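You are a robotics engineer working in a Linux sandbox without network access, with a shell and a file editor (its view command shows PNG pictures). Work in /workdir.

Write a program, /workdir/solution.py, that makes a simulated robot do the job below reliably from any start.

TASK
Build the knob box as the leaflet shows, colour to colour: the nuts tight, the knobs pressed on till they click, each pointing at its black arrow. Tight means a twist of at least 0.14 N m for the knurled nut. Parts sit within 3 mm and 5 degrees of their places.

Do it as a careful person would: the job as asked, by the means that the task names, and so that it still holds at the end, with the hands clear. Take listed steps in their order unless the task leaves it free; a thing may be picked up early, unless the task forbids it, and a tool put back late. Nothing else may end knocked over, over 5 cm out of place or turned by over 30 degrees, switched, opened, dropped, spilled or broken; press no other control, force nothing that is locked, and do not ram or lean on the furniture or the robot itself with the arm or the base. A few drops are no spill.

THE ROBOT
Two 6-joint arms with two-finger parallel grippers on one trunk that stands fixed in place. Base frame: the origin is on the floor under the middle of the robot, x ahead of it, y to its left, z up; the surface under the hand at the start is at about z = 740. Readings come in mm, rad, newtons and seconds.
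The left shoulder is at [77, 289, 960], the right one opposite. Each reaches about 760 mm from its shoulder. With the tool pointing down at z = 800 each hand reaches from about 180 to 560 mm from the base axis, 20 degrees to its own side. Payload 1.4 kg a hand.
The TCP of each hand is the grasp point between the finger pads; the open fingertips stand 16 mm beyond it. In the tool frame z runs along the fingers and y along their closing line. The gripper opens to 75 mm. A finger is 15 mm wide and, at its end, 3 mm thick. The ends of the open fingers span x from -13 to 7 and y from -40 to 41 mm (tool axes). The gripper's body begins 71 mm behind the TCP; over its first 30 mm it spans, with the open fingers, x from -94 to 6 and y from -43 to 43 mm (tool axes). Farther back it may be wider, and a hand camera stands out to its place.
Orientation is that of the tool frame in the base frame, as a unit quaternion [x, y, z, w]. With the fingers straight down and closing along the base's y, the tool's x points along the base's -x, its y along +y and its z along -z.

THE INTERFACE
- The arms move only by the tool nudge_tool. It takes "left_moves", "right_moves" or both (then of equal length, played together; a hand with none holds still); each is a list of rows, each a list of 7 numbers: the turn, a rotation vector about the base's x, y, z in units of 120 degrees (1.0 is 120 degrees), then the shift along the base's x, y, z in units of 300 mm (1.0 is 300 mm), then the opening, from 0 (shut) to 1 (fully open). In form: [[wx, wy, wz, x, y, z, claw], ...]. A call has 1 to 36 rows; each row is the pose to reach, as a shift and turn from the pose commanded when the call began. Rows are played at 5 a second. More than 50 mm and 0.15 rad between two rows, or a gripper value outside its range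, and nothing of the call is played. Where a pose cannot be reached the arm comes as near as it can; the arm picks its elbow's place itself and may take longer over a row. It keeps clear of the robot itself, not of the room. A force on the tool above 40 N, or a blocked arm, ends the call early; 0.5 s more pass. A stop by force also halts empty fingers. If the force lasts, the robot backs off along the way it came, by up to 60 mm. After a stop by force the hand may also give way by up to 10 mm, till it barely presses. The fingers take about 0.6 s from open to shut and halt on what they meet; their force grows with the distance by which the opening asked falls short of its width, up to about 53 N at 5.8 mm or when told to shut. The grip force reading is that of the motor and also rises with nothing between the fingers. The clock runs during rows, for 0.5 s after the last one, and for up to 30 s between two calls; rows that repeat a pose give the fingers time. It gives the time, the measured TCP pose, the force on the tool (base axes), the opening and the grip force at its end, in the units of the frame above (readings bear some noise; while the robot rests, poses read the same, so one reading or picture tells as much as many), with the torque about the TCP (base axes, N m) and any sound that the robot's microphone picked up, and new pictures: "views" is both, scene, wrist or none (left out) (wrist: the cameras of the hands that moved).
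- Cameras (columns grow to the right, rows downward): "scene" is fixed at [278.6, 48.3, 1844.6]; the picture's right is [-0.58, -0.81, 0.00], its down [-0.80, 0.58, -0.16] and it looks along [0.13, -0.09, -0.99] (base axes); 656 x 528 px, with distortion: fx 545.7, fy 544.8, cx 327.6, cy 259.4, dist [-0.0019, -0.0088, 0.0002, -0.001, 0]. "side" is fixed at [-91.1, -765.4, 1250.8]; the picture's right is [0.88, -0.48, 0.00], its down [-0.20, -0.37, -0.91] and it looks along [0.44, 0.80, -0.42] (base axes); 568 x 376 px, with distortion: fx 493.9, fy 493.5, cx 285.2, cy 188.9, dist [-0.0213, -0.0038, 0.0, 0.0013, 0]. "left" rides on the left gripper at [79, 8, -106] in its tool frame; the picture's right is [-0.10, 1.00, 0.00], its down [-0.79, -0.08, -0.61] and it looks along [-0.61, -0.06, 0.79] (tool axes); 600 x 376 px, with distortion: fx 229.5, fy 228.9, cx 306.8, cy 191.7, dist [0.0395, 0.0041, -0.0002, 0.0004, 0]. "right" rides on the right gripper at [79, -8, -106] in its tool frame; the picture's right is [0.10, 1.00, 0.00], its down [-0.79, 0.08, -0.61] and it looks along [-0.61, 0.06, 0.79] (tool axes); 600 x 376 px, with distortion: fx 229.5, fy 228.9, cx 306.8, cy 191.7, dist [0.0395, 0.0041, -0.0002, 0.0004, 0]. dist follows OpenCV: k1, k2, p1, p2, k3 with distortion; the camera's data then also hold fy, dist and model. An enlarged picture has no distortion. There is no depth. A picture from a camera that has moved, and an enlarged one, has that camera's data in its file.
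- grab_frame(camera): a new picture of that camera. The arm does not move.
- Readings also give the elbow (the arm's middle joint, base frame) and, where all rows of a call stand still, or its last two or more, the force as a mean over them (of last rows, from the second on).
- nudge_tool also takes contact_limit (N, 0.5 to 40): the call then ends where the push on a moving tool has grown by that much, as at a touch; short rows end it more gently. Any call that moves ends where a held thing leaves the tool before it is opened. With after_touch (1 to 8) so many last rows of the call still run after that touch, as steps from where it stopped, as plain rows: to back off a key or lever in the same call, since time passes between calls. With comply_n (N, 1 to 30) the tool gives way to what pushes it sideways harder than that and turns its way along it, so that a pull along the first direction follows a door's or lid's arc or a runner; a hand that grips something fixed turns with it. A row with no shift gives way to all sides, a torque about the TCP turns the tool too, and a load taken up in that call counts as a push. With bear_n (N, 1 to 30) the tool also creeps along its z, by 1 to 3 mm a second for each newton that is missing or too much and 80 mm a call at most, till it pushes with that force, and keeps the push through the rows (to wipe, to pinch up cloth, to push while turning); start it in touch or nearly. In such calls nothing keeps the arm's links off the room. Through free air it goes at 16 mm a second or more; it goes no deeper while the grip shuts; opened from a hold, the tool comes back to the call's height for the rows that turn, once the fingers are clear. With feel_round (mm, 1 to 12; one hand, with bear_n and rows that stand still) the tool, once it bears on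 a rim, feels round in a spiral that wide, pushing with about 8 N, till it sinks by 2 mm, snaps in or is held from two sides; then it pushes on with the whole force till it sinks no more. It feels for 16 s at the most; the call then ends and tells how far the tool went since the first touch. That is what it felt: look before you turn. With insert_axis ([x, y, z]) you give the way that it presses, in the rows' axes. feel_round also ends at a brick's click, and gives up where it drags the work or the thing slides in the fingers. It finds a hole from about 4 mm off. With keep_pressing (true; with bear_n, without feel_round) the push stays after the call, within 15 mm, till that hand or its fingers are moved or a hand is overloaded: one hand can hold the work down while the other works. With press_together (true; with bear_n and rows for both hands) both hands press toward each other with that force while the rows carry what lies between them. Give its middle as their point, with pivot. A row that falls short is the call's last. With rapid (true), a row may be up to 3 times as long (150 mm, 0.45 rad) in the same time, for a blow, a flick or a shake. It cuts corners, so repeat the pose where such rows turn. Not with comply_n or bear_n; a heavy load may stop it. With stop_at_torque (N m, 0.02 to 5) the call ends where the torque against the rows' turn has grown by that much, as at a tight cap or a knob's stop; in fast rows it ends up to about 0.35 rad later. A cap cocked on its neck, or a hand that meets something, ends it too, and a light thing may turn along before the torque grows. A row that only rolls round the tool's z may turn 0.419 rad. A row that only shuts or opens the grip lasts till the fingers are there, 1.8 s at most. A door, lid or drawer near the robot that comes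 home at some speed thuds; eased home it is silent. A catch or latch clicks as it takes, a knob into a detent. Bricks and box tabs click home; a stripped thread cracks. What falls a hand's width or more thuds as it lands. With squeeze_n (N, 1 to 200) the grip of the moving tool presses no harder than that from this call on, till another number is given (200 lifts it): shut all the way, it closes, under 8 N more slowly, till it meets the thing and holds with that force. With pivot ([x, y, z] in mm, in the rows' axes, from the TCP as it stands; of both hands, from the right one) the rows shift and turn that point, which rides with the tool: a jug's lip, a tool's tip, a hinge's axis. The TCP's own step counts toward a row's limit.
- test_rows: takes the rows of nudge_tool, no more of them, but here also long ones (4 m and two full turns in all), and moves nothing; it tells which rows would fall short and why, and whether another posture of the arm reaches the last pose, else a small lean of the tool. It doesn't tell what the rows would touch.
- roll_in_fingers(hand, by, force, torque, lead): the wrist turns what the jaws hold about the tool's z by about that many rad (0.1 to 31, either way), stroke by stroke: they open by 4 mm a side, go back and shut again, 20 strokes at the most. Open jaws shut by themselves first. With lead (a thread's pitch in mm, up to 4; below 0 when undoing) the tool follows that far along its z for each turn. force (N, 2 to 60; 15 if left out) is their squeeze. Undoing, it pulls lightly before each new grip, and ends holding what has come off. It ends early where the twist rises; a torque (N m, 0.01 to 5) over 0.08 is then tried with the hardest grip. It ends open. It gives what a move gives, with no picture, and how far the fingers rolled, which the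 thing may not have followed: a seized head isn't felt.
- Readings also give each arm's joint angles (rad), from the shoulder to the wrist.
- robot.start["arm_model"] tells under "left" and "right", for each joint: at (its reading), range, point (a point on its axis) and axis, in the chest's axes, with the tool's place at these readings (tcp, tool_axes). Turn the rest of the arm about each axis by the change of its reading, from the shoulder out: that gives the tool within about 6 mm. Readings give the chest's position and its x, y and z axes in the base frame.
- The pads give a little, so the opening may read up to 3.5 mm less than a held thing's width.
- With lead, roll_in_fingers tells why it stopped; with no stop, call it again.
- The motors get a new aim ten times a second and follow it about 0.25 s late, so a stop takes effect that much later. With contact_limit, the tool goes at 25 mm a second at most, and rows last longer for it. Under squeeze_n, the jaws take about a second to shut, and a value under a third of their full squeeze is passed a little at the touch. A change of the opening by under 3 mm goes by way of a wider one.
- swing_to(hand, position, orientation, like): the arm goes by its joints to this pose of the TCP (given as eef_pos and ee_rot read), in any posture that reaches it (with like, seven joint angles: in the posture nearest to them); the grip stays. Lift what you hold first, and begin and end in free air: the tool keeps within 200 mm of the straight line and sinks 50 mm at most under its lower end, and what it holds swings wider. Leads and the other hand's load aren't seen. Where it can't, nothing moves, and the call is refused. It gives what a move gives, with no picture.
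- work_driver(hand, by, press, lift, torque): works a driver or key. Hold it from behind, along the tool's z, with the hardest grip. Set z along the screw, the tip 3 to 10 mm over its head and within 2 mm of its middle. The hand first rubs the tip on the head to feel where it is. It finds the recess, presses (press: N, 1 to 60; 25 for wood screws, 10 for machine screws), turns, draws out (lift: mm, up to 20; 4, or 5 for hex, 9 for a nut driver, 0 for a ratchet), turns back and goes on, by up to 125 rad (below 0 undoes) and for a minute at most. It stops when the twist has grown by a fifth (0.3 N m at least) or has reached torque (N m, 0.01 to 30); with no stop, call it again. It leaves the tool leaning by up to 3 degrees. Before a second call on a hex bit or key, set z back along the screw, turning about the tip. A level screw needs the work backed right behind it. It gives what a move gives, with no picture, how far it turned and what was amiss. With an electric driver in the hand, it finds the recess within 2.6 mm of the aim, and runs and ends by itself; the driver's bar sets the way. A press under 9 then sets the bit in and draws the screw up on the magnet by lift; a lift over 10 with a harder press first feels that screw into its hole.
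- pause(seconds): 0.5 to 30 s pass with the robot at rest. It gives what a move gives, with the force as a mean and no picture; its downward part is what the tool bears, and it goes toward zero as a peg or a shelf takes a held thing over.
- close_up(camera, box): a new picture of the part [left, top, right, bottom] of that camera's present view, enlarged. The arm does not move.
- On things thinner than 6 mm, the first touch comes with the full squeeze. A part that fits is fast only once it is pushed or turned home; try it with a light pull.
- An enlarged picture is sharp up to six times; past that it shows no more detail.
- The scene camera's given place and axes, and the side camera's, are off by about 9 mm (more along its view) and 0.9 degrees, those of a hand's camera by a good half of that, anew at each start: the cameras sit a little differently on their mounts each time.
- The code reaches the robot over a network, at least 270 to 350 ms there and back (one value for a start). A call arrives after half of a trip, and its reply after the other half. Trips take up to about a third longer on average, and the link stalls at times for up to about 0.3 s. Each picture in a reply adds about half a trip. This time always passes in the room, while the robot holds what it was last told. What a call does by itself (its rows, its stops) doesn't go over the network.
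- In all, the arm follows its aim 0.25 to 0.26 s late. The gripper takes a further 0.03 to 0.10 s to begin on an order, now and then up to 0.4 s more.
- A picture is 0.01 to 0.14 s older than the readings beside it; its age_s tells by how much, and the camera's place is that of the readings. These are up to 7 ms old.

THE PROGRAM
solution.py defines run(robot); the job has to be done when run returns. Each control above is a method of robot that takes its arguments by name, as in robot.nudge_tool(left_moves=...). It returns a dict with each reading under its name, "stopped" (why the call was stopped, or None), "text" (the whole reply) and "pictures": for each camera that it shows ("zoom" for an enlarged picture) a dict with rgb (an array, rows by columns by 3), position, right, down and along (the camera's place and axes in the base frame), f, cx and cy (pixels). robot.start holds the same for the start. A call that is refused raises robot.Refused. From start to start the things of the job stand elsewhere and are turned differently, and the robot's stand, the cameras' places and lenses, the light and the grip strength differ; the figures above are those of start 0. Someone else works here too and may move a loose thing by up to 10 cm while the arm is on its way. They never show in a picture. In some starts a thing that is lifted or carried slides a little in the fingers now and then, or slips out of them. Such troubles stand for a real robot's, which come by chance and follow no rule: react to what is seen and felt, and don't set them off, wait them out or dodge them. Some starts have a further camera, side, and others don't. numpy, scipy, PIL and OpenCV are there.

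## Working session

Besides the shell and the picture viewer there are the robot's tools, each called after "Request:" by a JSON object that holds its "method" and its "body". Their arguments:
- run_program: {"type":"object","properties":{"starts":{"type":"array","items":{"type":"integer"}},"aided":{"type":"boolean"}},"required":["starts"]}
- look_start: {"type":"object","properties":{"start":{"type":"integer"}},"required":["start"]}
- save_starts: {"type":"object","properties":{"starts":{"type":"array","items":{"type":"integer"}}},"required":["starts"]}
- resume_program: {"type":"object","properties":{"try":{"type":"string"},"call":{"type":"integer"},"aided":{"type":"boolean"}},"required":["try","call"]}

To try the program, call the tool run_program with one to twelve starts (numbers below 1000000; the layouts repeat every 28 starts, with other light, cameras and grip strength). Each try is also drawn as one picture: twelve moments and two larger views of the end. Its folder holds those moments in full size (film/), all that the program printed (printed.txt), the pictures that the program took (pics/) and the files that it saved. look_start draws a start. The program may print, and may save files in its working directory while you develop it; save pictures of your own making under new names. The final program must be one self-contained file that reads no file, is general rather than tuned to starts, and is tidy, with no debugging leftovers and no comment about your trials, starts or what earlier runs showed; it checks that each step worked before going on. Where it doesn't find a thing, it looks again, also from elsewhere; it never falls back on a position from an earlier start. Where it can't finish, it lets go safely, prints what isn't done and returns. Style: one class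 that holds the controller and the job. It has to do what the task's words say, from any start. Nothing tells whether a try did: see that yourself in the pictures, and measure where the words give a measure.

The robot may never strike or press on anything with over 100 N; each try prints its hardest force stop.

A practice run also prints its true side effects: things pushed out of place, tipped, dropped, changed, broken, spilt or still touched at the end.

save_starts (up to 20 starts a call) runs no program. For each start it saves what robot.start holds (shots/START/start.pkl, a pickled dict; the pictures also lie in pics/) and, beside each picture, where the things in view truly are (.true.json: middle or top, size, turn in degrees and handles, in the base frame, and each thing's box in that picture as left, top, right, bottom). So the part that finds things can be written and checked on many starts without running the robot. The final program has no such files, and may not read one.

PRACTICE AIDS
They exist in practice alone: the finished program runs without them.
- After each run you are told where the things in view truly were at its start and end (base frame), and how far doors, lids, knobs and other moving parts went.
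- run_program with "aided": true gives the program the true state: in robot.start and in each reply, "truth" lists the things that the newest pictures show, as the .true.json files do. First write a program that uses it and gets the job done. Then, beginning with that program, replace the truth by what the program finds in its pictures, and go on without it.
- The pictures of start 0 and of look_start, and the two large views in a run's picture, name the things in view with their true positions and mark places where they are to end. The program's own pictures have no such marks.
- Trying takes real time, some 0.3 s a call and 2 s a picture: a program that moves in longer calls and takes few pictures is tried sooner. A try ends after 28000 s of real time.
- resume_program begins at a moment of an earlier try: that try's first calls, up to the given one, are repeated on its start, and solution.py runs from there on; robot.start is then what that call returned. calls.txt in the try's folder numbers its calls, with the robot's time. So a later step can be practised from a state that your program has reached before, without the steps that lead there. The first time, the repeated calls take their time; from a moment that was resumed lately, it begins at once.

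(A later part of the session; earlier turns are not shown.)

```bash
cd /workdir && cat src/a_geom.py src/b_shapes.py
```

```text
"""Builds the knob box: case, potentiometers, panel, nuts and knobs.

Lengths are in mm, angles in rad. A pose is a 4 x 4 matrix. Every part is
found by fitting its shape to enlarged pictures, and every step is checked
the same way before the next one begins.
"""
from functools import cache
from itertools import product
from types import SimpleNamespace as Record

import cv2
import numpy as np
from numpy.linalg import inv, norm
from scipy.optimize import least_squares
from scipy.spatial import ConvexHull
from scipy.spatial.transform import Rotation

# ---------------------------------------------------------------- geometry

X, Y, Z = np.eye(3)
DEG = np.pi / 180
DOWN = np.diag([-1.0, 1.0, -1.0])


def unit(v):
    return v / np.maximum(norm(v, axis=-1, keepdims=True), 1e-9)


def rot(vector):
    return Rotation.from_rotvec(vector).as_matrix()


def rotvec(matrix):
    return Rotation.from_matrix(matrix).as_rotvec()


def wrap(angle):
    return (angle + np.pi) % (2 * np.pi) - np.pi


def pose(rotation=np.eye(3), position=(0, 0, 0)):
    result = np.eye(4)
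    result[:3, :3], result[:3, 3] = rotation, position
    return result


def shift(x, y, z):
    return pose(position=(x, y, z))


def turn(vector):
    return pose(rot(vector))


def apply(frame, points):
    return np.asarray(points, float) @ frame[:3, :3].T + frame[:3, 3]


def moved(frame, step):
    """The pose shifted by step[:3] and turned about itself by step[3:]."""
    return pose(rot(step[3:]) @ frame[:3, :3], frame[:3, 3] + step[:3])


def gap(goal, frame):
    """The step that moves frame to goal; both may be stacked."""
    turned = goal[..., :3, :3] @ np.swapaxes(frame[..., :3, :3], -1, -2)
    return np.concatenate([(goal - frame)[..., :3, 3], rotvec(turned)], -1)


def swing(a, b):
    """The least rotation that takes direction a to direction b."""
    axis = np.cross(a, b)
    angle = np.arctan2(norm(axis), a @ b)
    return rot(unit(axis if norm(axis) > 1e-6 else np.cross(a, a[::-1] + Y))
               * angle)


def tilt_of(frame):
    return np.arccos(np.clip(frame[2, 2], -1, 1))


def yaw_of(frame):
    level = swing(frame[:3, 2], Z) @ frame[:3, 0]
    return np.arctan2(level[1], level[0])


def levelled(frame):
    return pose(rot(Z * yaw_of(frame)), frame[:3, 3])


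def lifted(frame, height):
    return shift(0, 0, height) @ frame


def is_near(a, b, distance, angle):
    step = gap(a, b)
    return norm(step[:3]) < distance and norm(step[3:]) < angle * DEG


def eased(length):
    """Shares of a way that is so many rows long, gentle at both ends."""
    rows = np.arange(1, int(length) + 4)
    pace = np.minimum(np.minimum(rows, rows[::-1]), 3)
    return np.cumsum(pace) / pace.sum()


def rows_for(step):
    return max(norm(step[:3]) / 42, norm(step[3:]) / 0.13)


def straight(start, goal):
    step = gap(goal, start)
    return [moved(start, step * share) for share in eased(rows_for(step))]


# ------------------------------------------------------- the kit's shapes

TABLE, BOARD_TOP, RAIL_TOP = 740.0, 749.0, 757.0
# Where on the board the panel lies ready, on two rails.
RAILS = np.array([0.0, -12.0])
COLOURS = ('red', 'yellow', 'green', 'blue')
SEATS = {colour: (56.0 * i - 84, 3.0) for i, colour in enumerate(COLOURS)}
# Height of each kind's underside in the finished box, over the case's foot.
LEVELS = {'case': 0.0, 'pot': 8.5, 'panel': 23.0, 'nut': 26.0, 'knob': 35.0}
# How far the hand may lean (degrees) when it puts each kind in its place.
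LEANS = {'case': (-30, 50), 'pot': (-10, 34), 'panel': (-30, 50),
         'nut': (0, 0), 'knob': (0, 10)}
# Heights over its place at which each kind first meets the box, and down to
# which the hand can simply lower it.
ENTRIES = {'pot': (7, 0), 'panel': (26, 5), 'nut': (23, 7), 'knob': (14, 1)}
# How high over its place a nut rests on the start of its thread.
THREAD = 6.0
TIP, OPEN = 14.5, 75.0
HARDEST = 200
# The twist (N m) that has to be read on a nut: the 0.14 that are asked for,
# with the wrist's friction and the reading's noise on top.
TIGHT = 0.3


def arc(x, y, z, radius, count, start=0.0, end=2 * np.pi):
    """Edge points on a level arc, as rows of position and direction."""
    a = start + (end - start) * (np.arange(count) + 0.5) / count
    return np.c_[x + radius * np.cos(a), y + radius * np.sin(a), z + 0 * a,
                 -np.sin(a), np.cos(a), 0 * a]


def lines(corners, counts):
    corners = np.array(corners, float)
    return np.vstack([np.c_[a + np.outer((np.arange(n) + 0.5) / n, b - a),
                            np.tile(unit(b - a), (n, 1))]
                      for a, b, n in zip(corners, corners[1:], counts)])


def oblong(x0, x1, y0, y1, z, nx, ny):
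    return lines([(x0, y0, z), (x1, y0, z), (x1, y1, z), (x0, y1, z),
                  (x0, y0, z)], [nx, ny, nx, ny])


def block(x0, x1, y0, y1, z0, z1, paint=''):
    return Record(low=(x0, y0, z0), high=(x1, y1, z1), radius=0, bore=0,
                  paint=paint, flank=0)


def drum(radius, z0, z1, paint='', flank=0, bore=0):
    """An upright cylinder with so many edge points on either flank."""
    return Record(low=(-radius, -radius, z0), high=(radius, radius, z1),
                  radius=radius, bore=bore, paint=paint, flank=flank)


def walls(x0, x1, y0, y1, z0, z1, thick, paint=''):
    return [block(x0, x1, y0, y0 + thick, z0, z1, paint),
            block(x0, x1, y1 - thick, y1, z0, z1, paint),
            block(x0, x0 + thick, y0, y1, z0, z1, paint),
            block(x1 - thick, x1, y0, y1, z0, z1, paint)]


def form_of(edges, solids):
    """A shape: the edges that it shows and the solids that it is made of."""
    form = Record(edges=np.vstack(edges), solids=solids,
                  paints=[solid.paint for solid in solids])
    for key in ('low', 'high', 'radius', 'bore'):
        setattr(form, key, np.array([getattr(s, key) for s in solids], float))
    form.centres = (form.low + form.high)[:, :2] / 2
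    form.middle = (form.low.min(axis=0) + form.high.max(axis=0)) / 2
    form.reach = norm(form.high.max(axis=0) - form.middle)
    form.skin = np.vstack([
        arc(*centre, z, s.radius, 16) if s.radius else
        oblong(s.low[0], s.high[0], s.low[1], s.high[1], z,
               *(2 + np.subtract(s.high, s.low)[:2] // 8).astype(int))
        for s, centre in zip(solids, form.centres)
        for z in (s.low[2], s.high[2])])[:, :3]
    return form


def joined(forms, offsets):
    """One shape made of several, each shifted by its offset."""
    pairs = list(zip(forms, offsets))
    return form_of(
        [form.edges + np.r_[offset, 0, 0, 0] for form, offset in pairs],
        [Record(**vars(s) | {'low': s.low + offset, 'high': s.high + offset})
         for form, offset in pairs for s in form.solids])


def board_form():
    return form_of([oblong(-350, 350, -150, 150, 9, 100, 40)],
                   [block(-350, 350, -150, 150, 0, 9)]
                   + [block(x - 4, x + 4, -50, 26, 9, 17) for x in (-56, 56)])


def case_form():
    edges = [oblong(d - 114, 114 - d, d - 30, 30 - d, 23, 50, 12)
             for d in (0, 2.5)]
    solids = [block(-114, 114, -30, 30, 0, 9),
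              *walls(-114, 114, -30, 30, 0, 23, 2.5)]
    for colour, (x, y) in SEATS.items():
        edges += [oblong(x - 15.35 + d, x + 15.35 - d, d - 21.45, 18.45 - d,
                         z, 9, 12)
                  for d, z in ((0, 15.1), (1.4, 15.1), (3.1, 13.1))]
        edges += [arc(x, y, 9, 11.65, 48), arc(x, y, 9, 3.35, 20)]
        solids += walls(x - 15.35, x + 15.35, -21.45, 18.45, 9, 15.1, 2, colour)
    return form_of(edges, solids)


def panel_form():
    edges = [oblong(-113, 113, -29, 29, z, 40, 10) for z in (0, 3)]
    solids = [block(-113, 113, -29, 29, 0, 2.9)]
    for colour, (x, y) in SEATS.items():
        edges += [arc(x, y, 3, radius, 36, -42 * DEG, 222 * DEG)
                  for radius in (15.65, 18.35)]
        edges += [arc(x, y, 3, 4.85, 20),
                  lines([(x - 3.6, 28.4, 3), (x, 22.2, 3), (x + 3.6, 28.4, 3)],
                        [4, 4])]
        solids += [block(x + dx - wide, x + dx + wide, y + dy - 8 + wide,
                         y + dy + 8 - wide, 2, 3, colour)
                   for dx, dy, wide in ((-16.6, 0, 1.5), (16.6, 0, 1.5),
                                        (0, 16.6, 6.5))]
    return form_of(edges, solids)


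def pot_form(colour):
    edges = [arc(0, 0, z, radius, count) for z, radius, count in (
        (0, 12, 40), (13.8, 12, 40), (14.9, 10.95, 64), (14.9, 4.5, 20),
        (24.6, 2.9, 16), (37.8, 2.9, 12), (40, 2, 12))]
    edges += [lines([(-11, -6, z), (-11, -21, z), (11, -21, z), (11, -6, z)],
                    [10, 14, 10]) for z in (0, 12.55)]
    edges += [lines([(x, -21, 0), (x, -21, 12.5)], [6]) for x in (-11, 11)]
    edges += [oblong(x - 1.3, x + 1.3, -20.3, -14, 12.85, 1, 3)
              for x in (-7, 0, 7)]
    return form_of(edges, [
        drum(12, 0, 13.8, '', 8), drum(10.95, 13, 14.9, colour),
        drum(4.5, 14.9, 24, '', 7), drum(2.9, 24, 39, colour, 14),
        block(-11, 11, -21, -5, 0, 12.55, 'brown')])


def nut_form():
    edges = [arc(0, 0, z, radius, 48) for z in (0, 8) for radius in (10.5, 4.74)]
    return form_of(edges, [drum(10.5, 0, 8, 'brass', 8, 4.74)])


def knob_form(colour):
    edges = [arc(0, 0, z, radius, 56)
             for z, radius in ((18, 10.68), (16.6, 11.82), (0, 11.7))]
    edges.append(lines([(-1.2, 10.5, 18.1), (-1.2, 0.9, 18.1),
                        (1.2, 0.9, 18.1), (1.2, 10.5, 18.1)], [16, 3, 16]))
    return form_of(edges, [drum(11.75, 0, 16.6, colour, 14),
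                           drum(10.68, 16, 18, colour)])


def finger_outline(width, side):
    """A finger's corners in the tool frame, from its back round its tip."""
    profile = np.array([(-60, 0, -50), (-22.1, 0, -5.5), (-5.3, 0, TIP),
                        (5.9, 0, TIP), (5.9, 2.75, TIP), (5.9, 7.65, -12.6),
                        (5.9, 21, -44.5), (5.9, 26, -60)])
    return (profile + Y * (width / 2 + 0.1)) * (1, side, 1)


def fingers_form(width):
    edges = [lines(finger_outline(width, side)[1:-1], [20, 14, 6, 26, 26])
             for side in (-1, 1)]
    return form_of(edges, [block(-1, 1, -1, 1, -1, 1)])


@cache
def hand_skin(width):
    """Points on the gripper and its camera, in the tool frame."""
    points = []
    for z in TIP - np.array([0, 3, 6, 10, 14, 19, 25, 32, 40, 50, 60]):
        back = np.interp(z, [-45, -30, TIP], [-94, -45, -5.5])
        thick = np.interp(z, [-45, -12, TIP], [21, 7.6, 2.8])
        points += product(np.linspace(back, 6, int((6 - back) / 6) + 2),
                          [s * (width / 2 + t) for s in (-1, 1)
                           for t in (0, thick)], [z])
    points += product(np.linspace(-94, 6, 8), np.linspace(-43, 43, 7), [-60])
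    for x, z in ((70, -114), (90, -99), (104, -119)):
        points += [(x, y, z) for y in (-20, -7, 7, 20)]
    return np.array(points, float)


@cache
def hand_corners(width):
    skin = hand_skin(width)
    return skin[ConvexHull(skin).vertices]


def distance_to(form, frame, points):
    """The least distance from the points to a form's solids."""
    local = apply(inv(frame), points)
    local = local[norm(local - form.middle, axis=1) < form.reach + 40, None]
    if not len(local):
        return 40.0
    out = np.maximum(np.maximum(form.low - local, local - form.high), 0)
    radial = norm(local[..., :2] - form.centres, axis=-1) - form.radius
    side = np.where(form.radius > 0, np.maximum(radial, 0),
                    norm(out[..., :2], axis=-1))
    return min(np.hypot(side, out[..., 2]).min(), 40.0)


def grasp_of(tool, width, lean, cost, touch=False):
    """A way to hold a part: the tool's pose in the part's own frame. With
    touch, the fingertips go down till they feel the ground."""
    return Record(tool=tool, width=width, opening=min(width + 16, OPEN),
                  lean=lean, cost=cost, touch=touch)


@cache
def upright_grasps(kind):
    everyway = [(a, 0) for a in range(0, 360, 10)]
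    leans = (0, 10, 20, 27, 34, 40, 45, 50, -10, -20, -30)
    # Width, height of the fingertips, touch, cost, side tilts, (azimuth, x).
    families = {
        'pot': [(9, 18.3, False, 0, [0], everyway)],
        'nut': [(21, 2, True, 0, [0], everyway)],
        'knob': [(24, 5, False, 0, [0], everyway)],
        'case': [(60, 8, False, 0, [0], product((0, 180), (0, -25, 25))),
                 (30, 10.5, True, 4, [0], [(90, 0), (270, 0)])],
        'panel': [(58, -4.5, False, 0, [0, -3, 3], product(
            (0, 180), (0, -14, 14, -42, 42, -56, 56, -70, 70))),
            (58, 0.4, True, 5, [0], product((0, 180), (0, -14, 14)))]}
    grasps = []
    for width, height, touch, cost, tilts, places in families[kind]:
        for (azimuth, x), lean, tilt in product(places, leans, tilts):
            corner = np.clip(lean / 20, -1, 1) * (3 if width < 30 else 6)
            rise = (6 - abs(corner)) * abs(np.sin(lean * DEG))
            tool = (shift(x, 0, height + rise) @ turn(Z * azimuth * DEG)
                    @ turn(X * tilt * DEG) @ pose(DOWN) @ turn(-Y * lean * DEG)
                    @ shift(-corner, 0, -TIP))
            grasps.append(grasp_of(tool, width, lean, cost + (lean / 25) ** 2
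                                   + (x / 45) ** 2 + abs(tilt) / 2, touch))
    return grasps


def tipping_grasps(part):
    """Grasps across a round part that lies over, closing on a level line."""
    width, height = {'pot': (9, 22), 'nut': (21, 4), 'knob': (24, 9)}[part.kind]
    upward = np.arctan2(part.pose[2, 1], part.pose[2, 0])
    return [grasp_of(shift(0, 0, height) @ turn(Z * azimuth) @ pose(DOWN)
                     @ turn(-Y * lean * DEG) @ shift(x, 0, depth - TIP),
                     width, lean, 5 - depth)
            for azimuth in (upward, upward + np.pi) for lean in range(0, 360, 10)
            for x, depth in ((0, 5), (0, 3), (3, 2), (-3, 2))]


def is_small(part):
    return part.form.reach < 50


def lies_over(part):
    return is_small(part) and tilt_of(part.pose) > 45 * DEG


def grasps_of(part):
    return tipping_grasps(part) if lies_over(part) else upright_grasps(part.kind)
```

```bash
cd /workdir && cat src/e_kin.py src/f_motion.py
```

```text
# --------------------------------------------------------------- kinematics

JOINTS = [0, 1, 3, 4, 5, 6]
# Per joint: how far it trails its command, and the play behind its encoder.
FRICTION = np.array([3.5, 12, 8, 7, 7, 6]) / 1000
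PLAY = np.array([3, 0, 0, 0, 1.5, 1.5]) / 1000
STIFFNESS = np.array([80, 80, 80, 10, 10, 10]) * 1000


def chain_of(model, chest):
    """An arm's measures. Its links lie in one plane, as complex numbers."""
    at, limits, points, axes = (np.array(model[key], float)[JOINTS]
                                for key in ('at', 'range', 'point', 'axis'))
    tool = pose(np.array(model['tool_axes']).T, model['tcp'])
    outward, ahead = np.cross(axes[1], Z), tool[:3, 2]
    wrist = points[4] + axes[4] * (axes[4] @ (points[5] - points[4]))
    plane = outward + 1j * Z
    pitch = ahead @ plane / abs(ahead @ plane)
    hinge = unit(np.cross(axes[1], ahead)) @ tool[:3, :3]
    return Record(
        at=at, limits=limits, foot=points[0] + chest, pitch=pitch,
        links=np.diff(np.vstack([points[:4], wrist]) @ plane),
        wrist=apply(inv(tool), wrist),
        angles=np.array([np.arctan2(outward[1], outward[0]),
                         np.arcsin(ahead @ axes[1]),
                         np.arctan2(hinge[1], hinge[0])]),
        signs=np.sign([axes[0, 2], np.cross(axes[4], ahead) @ axes[1],
                       -axes[5] @ ahead]))


def forward(chain, joints):
    """The tool's pose for joint angles; both may be stacked."""
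    change = np.asarray(joints) - chain.at
    angles = chain.angles + chain.signs * change[..., [0, 4, 5]]
    heading, side, roll = np.split(angles, 3, axis=-1)
    turns = np.exp(-1j * np.cumsum(change[..., 1:4], axis=-1))
    wrist = (chain.links[0] + turns @ chain.links[1:])[..., None]
    pitch = chain.pitch * turns[..., 2:]
    outward = np.cos(heading) * X + np.sin(heading) * Y
    normal = np.cos(heading) * Y - np.sin(heading) * X
    ahead = (np.cos(side) * (pitch.real * outward + pitch.imag * Z)
             + np.sin(side) * normal)
    hinge = pitch.imag * outward - pitch.real * Z
    first = np.cos(roll) * hinge - np.sin(roll) * np.cross(ahead, hinge)
    tool = np.zeros(change.shape[:-1] + (4, 4))
    tool[..., :3, :3] = np.stack([first, np.cross(ahead, first), ahead], -1)
    tool[..., :3, 3] = (chain.foot + wrist.real * outward + wrist.imag * Z
                        - tool[..., :3, :3] @ chain.wrist)
    tool[..., 3, 3] = 1
    return tool


def inverse(chain, tool):
    """Joint angles for tool poses, and how far these are from a limit."""
    ahead = tool[..., :3, 2]
    wrist = tool[..., :3, :3] @ chain.wrist + tool[..., :3, 3] - chain.foot
    outward = unit(wrist * (1, 1, 0))
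    normal, plane = np.cross(Z, outward), outward + 1j * Z
    pitch = -np.angle((ahead * plane).sum(-1) / chain.pitch)
    shoulder, upper, fore, last = chain.links
    span = (wrist * plane).sum(-1) - shoulder - last * np.exp(-1j * pitch)
    cosine = ((abs(span) ** 2 - abs(upper) ** 2 - abs(fore) ** 2)
              / (2 * abs(upper * fore)))
    bend = np.arccos(np.clip(cosine, -1, 1))
    elbow = bend + np.angle(fore / upper)
    lift = -np.angle(span / (upper + fore * np.exp(-1j * elbow)))
    hinge = np.cross(normal, ahead)
    angles = np.stack([np.arctan2(outward[..., 1], outward[..., 0]),
                       np.arcsin(np.clip((ahead * normal).sum(-1), -1, 1)),
                       np.arctan2((hinge * tool[..., :3, 1]).sum(-1),
                                  (hinge * tool[..., :3, 0]).sum(-1))], -1)
    joints = np.empty(wrist.shape[:-1] + (6,))
    joints[..., [0, 4, 5]] = (angles - chain.angles) * chain.signs
    joints[..., 1:4] = np.stack([lift, elbow, pitch - lift - elbow], -1)
    joints = wrap(joints + chain.at)
    margin = np.minimum(joints - chain.limits[:, 0],
                        chain.limits[:, 1] - joints).min(-1)
    return joints, np.minimum(margin, (bend - 0.2) / 1.5)


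def jacobian_of(chain, joints, point):
    """How a point on the tool shifts, and the tool turns, with each joint."""
    tools = forward(chain, joints + np.vstack([np.eye(6) * 1e-5, np.zeros(6)]))
    moves = tools[:6] @ inv(tools[6])
    return np.c_[moves[:, :3, :3] @ point + moves[:, :3, 3] - point,
                 rotvec(moves[:, :3, :3])].T * 1e5


# ------------------------------------------------------ controller and job

CRUISE = TABLE + 72
TRIES = 6
# Here both hands can work on the box from straight above.
SITE = pose(rot(-Z * np.pi / 2), (345, 0, TABLE))
# The front top edge of the robot's stand (x, z), and the middle of the ball
# round the gripper that the robot keeps clear of it.
STAND, WRIST_BALL = (165, 860), (-49, 0, -88)


class KnobBoxBuilder:
    """Controls both arms and builds the box.

    A step that doesn't work raises RuntimeError with what was seen or felt.
    """

    def __init__(self, robot):
        self.robot = robot
        self.random = np.random.default_rng(0)
        self.scene = self.eye_of('scene')
        self.arms = [self.arm_of('left', 1), self.arm_of('right', -1)]
        self.eyes = [*self.arms, self.scene]
        self.board = self.part_of('board', board_form())
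        self.case = self.part_of('case', case_form())
        self.panel = self.part_of('panel', panel_form())
        self.pots = [self.part_of('pot', pot_form(c), c) for c in COLOURS]
        self.nuts = [self.part_of('nut', nut_form(), c) for c in COLOURS]
        self.knobs = [self.part_of('knob', knob_form(c), c) for c in COLOURS]
        self.parts = [self.case, *self.pots, self.panel, *self.nuts,
                      *self.knobs]
        self.marks = []
        self.heard = ''
        self.note(robot.start)

    def eye_of(self, name, tool=np.eye(4)):
        picture = self.robot.start['pictures'][name]
        axes = np.array([picture[key] for key in ('right', 'down', 'along')])
        mount = inv(tool) @ pose(rot(rotvec(axes.T)), picture['position'])
        return Record(name=name, tool=tool, mount=mount, given=mount,
                      f=picture['f'], joints=None, sightings=[],
                      centre=np.array([picture['cx'], picture['cy']]),
                      size=np.array(picture['rgb'].shape[1::-1]))

    def arm_of(self, name, side):
        start = self.robot.start
        arm = self.eye_of(name, self.reading(start, name))
        arm.nominal = chain_of(start['arm_model'][name],
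                               np.array(start['chest position']))
        arm.chain = Record(**vars(arm.nominal))
        arm.aim = inverse(arm.nominal, arm.tool)[0]
        arm.side, arm.opening, arm.load, arm.hold = side, OPEN, None, None
        arm.strain = 0
        return arm

    @staticmethod
    def part_of(kind, form, colour=''):
        return Record(kind=kind, colour=colour, form=form, pose=None,
                      seat=np.array([*SEATS.get(colour, (0, 0)), LEVELS.get(kind, 0)]),
                      built=False, clicked=False, name=f'{colour} {kind}'.strip())

    @staticmethod
    def reading(reply, name):
        return pose(Rotation.from_quat(reply[f'{name}_ee_rot']).as_matrix(),
                    reply[f'{name}_eef_pos'])

    def other(self, arm):
        return self.arms[arm.side > 0]

    # ------------------------------------------------------------- motion

    def note(self, reply):
        """Takes over the readings of a reply."""
        for arm in self.arms:
            arm.read = inverse(arm.nominal, self.reading(reply, arm.name))[0]
            arm.joints = arm.read - PLAY * np.tanh((arm.aim - arm.read) / 0.004)
            arm.tool = forward(arm.chain, arm.joints)
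            arm.width = reply[f'{arm.name}_width']
            arm.force = np.array(reply.get(f'{arm.name}_mean force',
                                           reply[f'{arm.name}_ft_force']))
            arm.torque = np.array(reply[f'{arm.name}_ft_torque'])
        self.heard += reply['text']

    def swing(self, arm, joints):
        """Commands a posture outright, so that the command is known."""
        goal = forward(arm.nominal, joints)
        arm.aim, arm.strain = joints, 0
        try:
            self.note(self.robot.swing_to(
                hand=arm.name, position=goal[:3, 3].tolist(),
                orientation=Rotation.from_matrix(
                    goal[:3, :3]).as_quat().tolist()))
        except self.robot.Refused:
            arm.aim = arm.read

    def send(self, arm, aims, **options):
        """Commands one posture after the other. Tells whether the stop on
        torque, if one is asked for, ended it."""
        rows = [arm.aim]
        for aim in aims:
            step = gap(*forward(arm.nominal, [aim, rows[-1]]))
            count = int(rows_for(step) / 1.1) + 1
            rows.extend(np.linspace(rows[-1], aim, count + 1)[1:])
        for first in range(0, len(rows) - 1, 36):
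            batch = rows[first:first + 37]
            origin, *tools = forward(arm.nominal, batch)
            steps = np.array([gap(tool, origin) for tool in tools])
            moves = np.c_[steps[:, 3:] / (120 * DEG), steps[:, :3] / 300,
                          np.full(len(steps), arm.opening / OPEN)]
            reply = self.robot.nudge_tool(
                **{f'{arm.name}_moves': moves.tolist()}, **options)
            arm.aim = batch[-1]
            self.note(reply)
            if reply['stopped']:
                self.swing(arm, arm.read)
                if 'torque grew' in reply['stopped']:
                    return True
                raise RuntimeError(reply['stopped'])
            if 'out of reach' in reply['text']:
                self.swing(arm, arm.read)
                raise RuntimeError(f'the {arm.name} arm fell short')
        return False

    def follow(self, arm, path, push=0.0, **options):
        """Moves the tool along poses, leading each joint by its friction
        and by what it takes to push down with so many newtons."""
        postures, margins = inverse(arm.chain, np.array(path))
        if margins.min() < -0.03:
            raise RuntimeError(f'the way is out of the {arm.name} reach')
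        slack = FRICTION + PLAY
        lead, aims = np.clip(arm.aim - arm.joints - arm.strain,
                             -2 * slack, 2 * slack), []
        for last, joints, tool in zip([arm.joints, *postures], postures, path):
            share = 1 - np.exp(-((joints - last) / 0.001) ** 2)
            lead += share * (np.sign(joints - last) * slack - lead)
            arm.strain = push and -push / STIFFNESS * jacobian_of(
                arm.chain, joints, tool[:3, 3])[2]
            aims.append(joints + lead + arm.strain)
        return self.send(arm, aims, **options)

    def nudge(self, arm, *steps):
        """Moves the command by small steps, each counted from where it is."""
        aim = forward(arm.chain, arm.aim)
        path = np.array([moved(aim, np.r_[step, 0, 0, 0][:6]) for step in steps])
        self.send(arm, inverse(arm.chain, path)[0])

    def grip(self, arm, opening, squeeze=30):
        arm.opening = opening
        self.send(arm, [arm.aim], squeeze_n=squeeze)

    def raised(self, arm, tool):
        """The tool's pose, lifted till hand and load clear all parts."""
        skin = hand_skin(OPEN)
        if arm.load:
            skin = np.vstack([skin, apply(arm.hold, arm.load.form.skin)])
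        return lifted(tool, max(CRUISE - apply(tool, skin)[:, 2].min(), 0))

    def travel(self, arm, goal, opening=None):
        """Takes the tool over the top of everything to the goal."""
        start, end = self.raised(arm, arm.tool), self.raised(arm, goal)
        path = []
        if not is_near(start, arm.tool, 6, 1):
            path = straight(arm.tool, start)
            if opening not in (None, arm.opening):
                self.follow(arm, path)
                path = []
        a, b = inverse(arm.chain, np.array([start, end]))[0]
        marks = forward(arm.chain, np.linspace(a, b, 7))
        length = 6 * max(map(rows_for, map(gap, marks[1:], marks)))
        path += [self.raised(arm, forward(arm.chain, a + share * (b - a)))
                 for share in eased(length)]
        if not is_near(end, goal, 0.1, 1):
            path += straight(end, goal)
        arm.opening = opening or arm.opening
        self.follow(arm, path)
        if np.abs(arm.aim - arm.read).max() > 0.045:
            self.swing(arm, arm.aim)

    def park(self, arm, outward=0):
        rest = pose(DOWN, (210 + abs(outward) / 5, (330 + outward) * arm.side,
                           TABLE + 220))
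        if not is_near(arm.tool, rest, 40, 12):
            self.travel(arm, rest)

    def lower(self, arm, goal, entry=0.0, beyond=0.0):
        """Steps down to the goal, steering sideways by the readings.

        The steps are short from a little over the height `entry` on. The
        tool goes up to `beyond` mm past the goal, and stops once it is held
        up. Gives the tool's height over the goal.
        """
        level, held = arm.tool[2, 3], False
        while not held and arm.tool[2, 3] - level < 18:
            miss, before = gap(goal, arm.tool), arm.tool[2, 3]
            if miss[2] > beyond - 1.5:
                break
            step = np.clip(miss * (0.7, 0.7, 0, 0.4, 0.4, 0.6), -4, 4)
            step[2] = -np.clip((-miss[2] - entry) / 3.5, 3, 8)
            level += step[2]
            self.nudge(arm, step)
            held = arm.force[2] > (3.5 if before - arm.tool[2, 3] < 1 else 7)
        return arm.tool[2, 3] - goal[2, 3]

    def wiggle(self, arm, goal, radius):
        """Rubs the load in circles round its place, with a light push."""
        centre = lifted(goal, arm.tool[2, 3] - goal[2, 3])
        radii = radius * np.r_[np.linspace(0.4, 1, 24), np.linspace(1, 0, 9)]
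        self.follow(arm, [shift(*rot(Z * row * np.pi / 6)[0] * r) @ centre
                          for row, r in enumerate(radii)], push=4)
        self.relax(arm)

    def relax(self, arm):
        """Takes the push off the tool."""
        arm.strain = 0
        self.send(arm, np.linspace(arm.aim, arm.read, 3)[1:])
```

```bash
cd /workdir && cat src/c_fit.py src/d_find.py
```

```text
# ------------------------------------------------------------ shape fitting

def view_of(picture, camera):
    """A picture as the fitting needs it; camera is its pose."""
    logs = np.log(picture['rgb'].astype(np.float32) + 16)
    shade = logs.mean(axis=2, keepdims=True)
    return Record(rgb=picture['rgb'], camera=camera, f=picture['f'],
                  centre=np.array([picture['cx'], picture['cy']]),
                  size=np.array(logs.shape[1::-1]), hidden=None,
                  tones=1.6 * logs - 0.6 * shade, slopes={}, paints={})


def project(view, points):
    local = apply(inv(view.camera), points)
    depth = np.maximum(local[..., 2:], 1)
    return local[..., :2] / depth * view.f + view.centre


def rays(view, pixels):
    flat = (np.asarray(pixels, float) - view.centre) / view.f
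    return unit(flat @ view.camera[:3, :2].T + view.camera[:3, 2])


def at_height(view, pixels, z):
    """The points of that height which the pixels show."""
    eye, way = view.camera[:3, 3], rays(view, pixels)
    return eye + way * (z - eye[2]) / np.minimum(way[..., 2:], -1e-3)


def sample(image, pixels):
    grid = pixels.astype(np.float32).reshape(len(pixels), -1, 2)
    found = cv2.remap(image, grid, None, cv2.INTER_LINEAR)
    return found.reshape(pixels.shape[:-1] + image.shape[2:])


def first_hits(form, eye, points):
    """Per ray from eye (0) to a point (1), where it enters each solid."""
    way = points - eye
    way = np.where(np.abs(way) < 1e-9, 1e-9, way)
    enter, leave = -np.inf, np.inf
    for k in range(3):
        a = (form.low[:, k] + 0.12 - eye[k]) / way[:, k:k + 1]
        b = (form.high[:, k] - 0.12 - eye[k]) / way[:, k:k + 1]
        enter = np.maximum(enter, np.minimum(a, b))
        leave = np.minimum(leave, np.maximum(a, b))
    ray, solid = np.nonzero((enter < leave) & (form.radius > 0))
    way, start = way[ray, :2], eye[:2] - form.centres[solid]
    speed = (way ** 2).sum(axis=1)
    nearest = -(way * start).sum(axis=1) / speed
    miss = (start ** 2).sum(axis=1) - nearest ** 2 * speed
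    outer, inner = (np.sqrt(np.maximum(radius[solid] ** 2 - miss, 0) / speed)
                    for radius in (form.radius - 0.12, form.bore * 1.025))
    first = np.maximum(enter[ray, solid], nearest - outer)
    enter[ray, solid] = np.where(np.abs(first - nearest) < inner,
                                 nearest + inner, first)
    leave[ray, solid] = np.minimum(leave[ray, solid], nearest + outer)
    return np.where((enter < leave) & (leave > 0), enter, np.inf)


def in_sight(view, points, covers):
    """Which points lie in the picture, behind no finger and no cover."""
    pixels = project(view, points)
    seen = ((pixels > 3) & (pixels < view.size - 4)).all(axis=1)
    if view.hidden is not None:
        seen &= sample(view.hidden, pixels) == 0
    for form, frame in covers:
        back = inv(frame)
        hits = first_hits(form, apply(back, view.camera[:3, 3]),
                          apply(back, points[seen]))
        seen[seen] = hits.min(axis=1) >= 1
    return seen


def edges_from(form, eye):
    """The form's edges and the flanks of its drums as seen from eye."""
    edges = [form.edges]
    for solid, centre in zip(form.solids, form.centres):
        if solid.flank:
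            x, y = eye[:2] - centre
            spread = np.arccos(min(solid.radius / np.hypot(x, y), 1))
            for angle in np.arctan2(y, x) + (-spread, spread):
                foot = centre + solid.radius * rot(Z * angle)[:2, 0]
                edges.append(lines([(*foot, solid.low[2]),
                                    (*foot, solid.high[2] - 1)], [solid.flank]))
    return np.vstack(edges)


def slopes_of(view, blur):
    """The structure tensor of the picture, in units of a clear edge."""
    if blur not in view.slopes:
        tones = cv2.GaussianBlur(view.tones, (0, 0), blur)
        dx = cv2.Sobel(tones, -1, 1, 0, scale=1 / 8)
        dy = cv2.Sobel(tones, -1, 0, 1, scale=1 / 8)
        total = np.ones((1, 3))
        tensor = cv2.merge([cv2.transform(a * b, total)
                            for a, b in ((dx, dx), (dx, dy), (dy, dy))])
        grain = np.median(tensor[::5, ::5, 0] + tensor[::5, ::5, 2])
        view.slopes[blur] = tensor / np.float32(
            6 * grain + 0.003 / (1 + blur ** 2))
    return view.slopes[blur]


def edge_candidates(view, pixels, normals, reach):
    """Offsets and strengths of the picture's edges along each normal."""
    step = max(reach / 12, 0.75)
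    offsets = np.arange(-reach - step, reach + 1.5 * step, step)
    tensor = sample(slopes_of(view, step),
                    pixels[:, None] + offsets[:, None] * normals[:, None])
    nx, ny = normals[:, :1], normals[:, 1:]
    across = (tensor[..., 0] * nx * nx + 2 * tensor[..., 1] * nx * ny
              + tensor[..., 2] * ny * ny)
    along = tensor[..., 0] + tensor[..., 2] - across
    level = np.sqrt(np.maximum(across - 2 * along, 0))
    before, here, after = level[:, :-2], level[:, 1:-1], level[:, 2:]
    peak = (here > before) & (here >= after)
    fine = 0.5 * (after - before) / np.maximum(2 * here - before - after, 1e-6)
    strength = here ** 2 / (1 + here ** 2) * (here > 0.5) * peak
    strength *= np.sqrt(here / (here.max(axis=1, keepdims=True) + 1e-6))
    return offsets[1:-1] + step * fine * peak, strength


def match_edges(view, form, frame, reach, covers):
    """The visible edge points: their Jacobian and their candidates."""
    eye = view.camera[:3, 3]
    edges = edges_from(form, apply(inv(frame), eye))
    points = apply(frame, edges[:, :3])
    seen = in_sight(view, points, [(form, frame), *covers])
    if seen.sum() < 12:
        return None
    points = points[seen]
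    planes = np.cross(points - eye, edges[seen, 3:] @ frame[:3, :3].T)
    normals = planes @ view.camera[:3, :2]
    length = norm(normals, axis=1, keepdims=True) + 1e-9
    depth = (points - eye) @ view.camera[:3, 2:3]
    pull = planes / length * view.f / depth
    offsets, strength = edge_candidates(view, project(view, points),
                                        normals / length, reach)
    return Record(jacobian=np.c_[pull, np.cross(points - frame[:3, 3], pull)],
                  offsets=offsets, strength=strength, seen=seen)


def fit(views, form, guess, reaches=(16, 8, 8, 4, 3), covers=(),
        slack=(20, 0.5)):
    """Fits a form's pose to the edges in the views.

    slack tells how far from the guess the pose may lie (mm, rad). The score
    is the share of the visible edges that the pictures bear out.
    """
    frame = guess
    prior = np.diag(np.repeat(slack, 6 // len(slack)) ** -2.0)
    result = Record(pose=guess, score=0.0, count=0, weight=prior)
    for reach in reaches:
        matches = [match_edges(v, form, frame, reach, covers) for v in views]
        matches = [m for m in matches if m]
        if not matches:
            return Record(pose=guess, score=0.0, count=0, weight=prior)
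        jacobian = np.vstack([m.jacobian for m in matches])
        offsets = np.vstack([m.offsets for m in matches])
        strength = np.vstack([m.strength for m in matches])
        step, home = np.zeros(6), gap(guess, frame)
        for sigma in reach * np.array([0.6, 0.5, 0.4, 0.33, 0.3, 0.3]):
            miss = offsets - (jacobian @ step)[:, None]
            votes = strength * np.exp(-0.5 * (miss / sigma) ** 2)
            shares = votes / (votes.sum(axis=1, keepdims=True) + 0.15)
            shares /= (2 * sigma) ** 2
            weight = jacobian.T * shares.sum(axis=1) @ jacobian + prior
            step = np.linalg.solve(
                weight, jacobian.T @ (shares * offsets).sum(axis=1)
                + prior @ home)
        frame = moved(frame, step)
        close = np.sqrt(strength) * np.exp(-0.5 * (miss / 1.3) ** 2)
        result = Record(pose=frame, score=close.max(axis=1).mean(),
                        count=len(miss), weight=weight)
    return result


# ------------------------------------------------------------ shape finding

# Per paint: its hue, how far the hue may stray (degrees), least saturation.
PAINTS = {'red': (0, 15, 0.35), 'yellow': (48, 15, 0.4),
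          'green': (135, 40, 0.25), 'blue': (220, 20, 0.35),
          'brown': (21, 11, 0.35), 'brass': (44, 15, 0.5)}
# The merit of a fit that needs no second opinion.
SURE = 1.6


def hue_match(hue, paint):
    middle, stray, _ = PAINTS[paint]
    off = np.abs(hue - middle)
    return np.clip((stray - np.minimum(off, 360 - off)) / 6 + 0.5, 0, 1)


def paint_map(view, paint):
    """How much each pixel looks like that paint, from 0 to 1."""
    if not view.paints:
        rgb = cv2.GaussianBlur(view.rgb.astype(np.float32) + 3, (0, 0), 1)
        some = rgb[::6, ::6].reshape(-1, 3)
        vivid = 1 - some.min(axis=1) / some.max(axis=1)
        cast = np.median(unit(some[vivid <= np.quantile(vivid, 0.4)]), axis=0)
        view.paints[None] = cv2.split(cv2.cvtColor(rgb / cast,
                                                   cv2.COLOR_RGB2HSV))
    if paint not in view.paints:
        hue, saturation, _ = view.paints[None]
        view.paints[paint] = hue_match(hue, paint) * np.clip(
            (saturation - PAINTS[paint][2]) * 6 + 0.5, 0, 1)
        if paint == 'brass':
            red, green, blue = cv2.split(view.rgb.astype(np.float32))
            view.paints[paint][(red > 240) & (green > 232)
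                               & (blue < green - 10)] = 1
    return view.paints[paint]


def coarse_maps(view, scale, names):
    """Shrunken maps: the edges by their doubled angle, then the paints."""
    key = (scale, *names)
    if key not in view.slopes:
        xx, xy, yy = cv2.split(slopes_of(view, max(0.75, scale / 3)))
        maps = [(xx - yy) / (xx + yy + 2), 2 * xy / (xx + yy + 2)]
        maps += [paint_map(view, name) for name in names]
        width, height = view.size // scale
        view.slopes[key] = [
            cv2.resize(m[:height * scale, :width * scale], (width, height),
                       interpolation=cv2.INTER_AREA) for m in maps]
    return view.slopes[key]


def slide(view, form, frame, search, covers=()):
    """How well the form matches when slid across the picture by search mm.

    Gives the map of the match and, for each of its cells, the pixel at
    which the form's middle then lies; None if the form is out of sight.
    """
    eye, back = view.camera[:3, 3], inv(frame)
    middle = apply(frame, form.middle)
    per_mm = view.f / max((middle - eye) @ view.camera[:3, 2], 90)
    scale = max(1, round(per_mm * (0.7 if form.reach < 50 else 1.3)))
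    edges = edges_from(form, apply(back, eye))
    points = apply(frame, edges[:, :3])
    shown = first_hits(form, apply(back, eye), edges[:, :3]).min(axis=1) >= 1
    spots = (project(view, points) + 0.5) / scale
    room, span = view.size // scale, int(search * per_mm / scale)
    shown &= ((spots > -span) & (spots < room + span)).all(axis=1)
    if shown.sum() < 12:
        return None
    ways = unit(project(view, apply(frame, edges[:, :3] + edges[:, 3:] / 10))
                - project(view, points))[shown]
    low = spots[shown].min(axis=0).astype(int) - 4
    width, height = spots[shown].max(axis=0).astype(int) + 5 - low
    cells = (spots[shown] - low).astype(int)
    kernels = []
    for value in (ways[:, 1] ** 2 - ways[:, 0] ** 2,
                  -2 * ways[:, 0] * ways[:, 1]):
        kernel = np.zeros((height, width), np.float32)
        np.add.at(kernel, (cells[:, 1], cells[:, 0]), value / len(cells))
        kernels.append(cv2.GaussianBlur(kernel, (0, 0), 0.7))
    grid = np.mgrid[:height, :width][::-1].reshape(2, -1).T
    far = eye + 3000 * rays(view, (grid + low + 0.5) * scale - 0.5)
    hits = first_hits(form, apply(back, eye), apply(back, far))
    paints = np.where(np.isfinite(hits.min(axis=1)),
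                      np.array(form.paints, str)[hits.argmin(axis=1)], '')
    free = np.ones(len(grid), bool)
    for cover, place in covers:
        free &= first_hits(cover, apply(inv(place), eye), apply(
            inv(place), far)).min(axis=1) >= hits.min(axis=1)
    names = sorted({p for p in form.paints if p})
    free = free.reshape(height, width)
    masks = [(paints == name).reshape(height, width) & free for name in names]
    area = sum(mask.sum() for mask in masks) + 1
    for mask in masks:
        halo = (cv2.dilate(mask.astype(np.uint8), np.ones((7, 7))) > mask) & free
        kernel = mask - halo * mask.sum() / (halo.sum() + 1)
        kernels.append((0.6 * kernel / area).astype(np.float32))
    start = np.maximum(low - span, np.minimum(low, [-width // 2, -height // 2]))
    end = np.minimum(low + span, np.maximum(low, room - [width // 2, height // 2]))
    cut = np.float32([[1, 0, -start[0]], [0, 1, -start[1]]])
    size = tuple(int(n) for n in end - start + [width, height])
    match = sum(cv2.matchTemplate(cv2.warpAffine(m, cut, size), k, cv2.TM_CCORR)
                for m, k in zip(coarse_maps(view, scale, names), kernels))
    steps = np.dstack(np.mgrid[:match.shape[0], :match.shape[1]][::-1])
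    return match, project(view, middle) + (steps + start - low) * scale


def slid_to(view, form, frame, pixel):
    """The pose shifted across the view so that its middle shows there."""
    eye, middle = view.camera[:3, 3], apply(frame, form.middle)
    goal = eye + rays(view, pixel) * norm(middle - eye)
    return shift(*(goal - middle)) @ frame


def find(view, form, guesses, search, covers=(), slack=(12, 0.2), tries=3):
    """The best fit of a form near one of the guessed poses."""
    starts = []
    for guess in guesses:
        slid = slide(view, form, guess, search, covers)
        if slid:
            best = np.unravel_index(slid[0].argmax(), slid[0].shape)
            starts.append((slid[0][best],
                           slid_to(view, form, guess, slid[1][best])))
    best = Record(pose=guesses[0], score=0.0, match=0.0, count=0)
    for _, start in sorted(starts, key=lambda s: -s[0])[:tries]:
        per_mm = view.f / norm(apply(start, form.middle) - view.camera[:3, 3])
        for widest in (3.2 * per_mm, 1.5 * per_mm):
            reaches = [r for r in (24, 16, 12, 9, 6, 6) if r <= widest]
            found = fit([view], form, start, reaches + [4, 4, 3], covers, slack)
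            slid = slide(view, form, found.pose, 0, covers)
            found.match = float(slid[0].max()) if slid else 0.0
            strayed = norm(gap(found.pose, start)[3:]) > 0.6
            if not strayed and merit(found) > merit(best):
                best = found
    return best


def merit(found):
    return found.score + found.match


def is_good(found):
    return found.score > 0.5 and merit(found) > 1.15


def pointer_angle(view, frame):
    """By how much a knob's pose has to turn to agree with its pointer."""
    angles = np.arange(0, 360, 3) * DEG
    spokes = rot(np.outer(angles, Z))[:, None, :, 1] * np.c_[3:10.1:0.5]
    tones = sample(view.tones, project(view, apply(frame, spokes + 18 * Z)))
    sides = np.minimum(*(norm(tones - np.roll(tones, step, axis=0), axis=2)
                         for step in (-10, 10)))
    return angles[sum(np.roll(sides.mean(axis=1), step)
                      for step in range(-2, 3)).argmax()]


def colour_of(view, form, frame):
    """The colour that a form's coloured solids show the most of."""
    eye = apply(inv(frame), view.camera[:3, 3])
    points = np.vstack([form.skin * (k, k, 1) for k in (0.9, 0.7, 0.5)])
    hits = first_hits(form, eye, points)
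    painted = np.isin(form.paints, COLOURS)[hits.argmin(axis=1)]
    pixels = project(view, apply(frame, points))
    return max(COLOURS, key=lambda c: sample(paint_map(view, c), pixels) @ painted)


def find_part(view, part, guesses, search, covers):
    found = find(view, part.form, guesses, search, covers)
    if part.kind == 'knob' and found.score > 0.3:
        turned = found.pose @ turn(Z * pointer_angle(view, found.pose))
        found = max(found, find(view, part.form, [turned], 1, covers), key=merit)
    if (part.kind in ('pot', 'knob')
            and colour_of(view, part.form, found.pose) != part.colour):
        found.score = 0.0
    return found


def lying_at(part, point, upright):
    """Poses of a small part with its middle at a point: either the upright
    ones, or all others."""
    tilts = {'pot': (22, 45, 100), 'nut': (25, 45, 65, 90),
             'knob': (25, 50, 90, 180)}[part.kind]
    tilts = [(0, 0)] if upright else product(range(0, 360, 30), tilts)
    spins = range(0, 360, 360 if part.kind != 'pot' else 15 if upright else 30)
    return [pose(rot(Z * heading * DEG) @ rot(X * tilt * DEG)
                 @ rot(Z * spin * DEG), point) @ shift(*-part.form.middle)
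            for (heading, tilt), spin in product(tilts, spins)]


# The plan is a picture of the work area from straight above.
PLAN = np.dstack(np.meshgrid(np.arange(170, 820, 1.5), np.arange(-660, 660, 1.5),
                             TABLE + 15, indexing='ij'))


def plan_of(views):
    rgb = np.zeros(PLAN.shape, np.uint8)
    for view in views:
        pixels = project(view, PLAN)
        inside = ((pixels >= 0) & (pixels <= view.size - 1)).all(axis=2)
        rgb[inside] = sample(view.rgb, pixels)[inside]
    return Record(rgb=rgb, paints={})


def disc_mean(image, radius):
    size = 2 * round(radius / 1.5) + 1
    disc = cv2.getStructuringElement(cv2.MORPH_ELLIPSE, (size, size))
    return cv2.filter2D(np.float32(image), -1, disc / disc.sum())


def peaks(image, least, apart, count):
    """The cells of the plan's highest peaks, so many mm apart."""
    image, cells = image.copy(), []
    while len(cells) < count and image.max() > least:
        cells.append(np.unravel_index(image.argmax(), image.shape))
        image[norm(PLAN - PLAN[cells[-1]], axis=2) < apart] = 0
    return cells


def streaks(plan):
    """Per colour, where the plan shows thin lines of it, however pale."""
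    ratio = (plan.rgb + 8.0) / (cv2.medianBlur(plan.rgb, 13) + 8.0)
    hue, saturation, _ = cv2.split(cv2.cvtColor(np.float32(ratio),
                                                cv2.COLOR_RGB2HSV))
    return {colour: hue_match(hue, colour) * np.clip(saturation * 8 - 0.6, 0, 1)
            for colour in COLOURS}


def colour_rows(plan):
    """Poses at which the plan shows the four colours in their order."""
    maps = {colour: np.log(np.clip(disc_mean(streak, 21) / 0.002, 1, 100))
            for colour, streak in streaks(plan).items()}
    best, yaws = np.zeros((2, *PLAN.shape[:2]))
    for yaw in np.arange(0, 360, 3) * DEG:
        way = np.array([np.sin(yaw), np.cos(yaw)]) / 1.5
        match = sum(cv2.warpAffine(maps[colour], np.c_[np.eye(2), -x * way],
                                   best.shape[::-1])
                    for colour, (x, _) in SEATS.items()) / 4
        yaws[match > best], best = yaw, np.maximum(best, match)
    return [pose(rot(Z * yaws[cell]), PLAN[cell])
            for cell in peaks(best, 1.4, 65, 8)]


def spots(plan):
    """Points where something small stands out, the most colourful first."""
    logs = np.log(plan.rgb + 16.0) - np.log(cv2.medianBlur(plan.rgb, 41) + 16.0)
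    tint = norm(logs - logs.mean(axis=2, keepdims=True), axis=2)
    odd = np.clip(norm(logs, axis=2) / 0.4, 0, 1) + np.clip(tint / 0.15, 0, 2)
    lone = disc_mean(odd, 10) + disc_mean(odd, 17) - 2 * disc_mean(odd, 45)
    return [PLAN[cell] for cell in peaks(lone, 0.8, 22, 120)]
```

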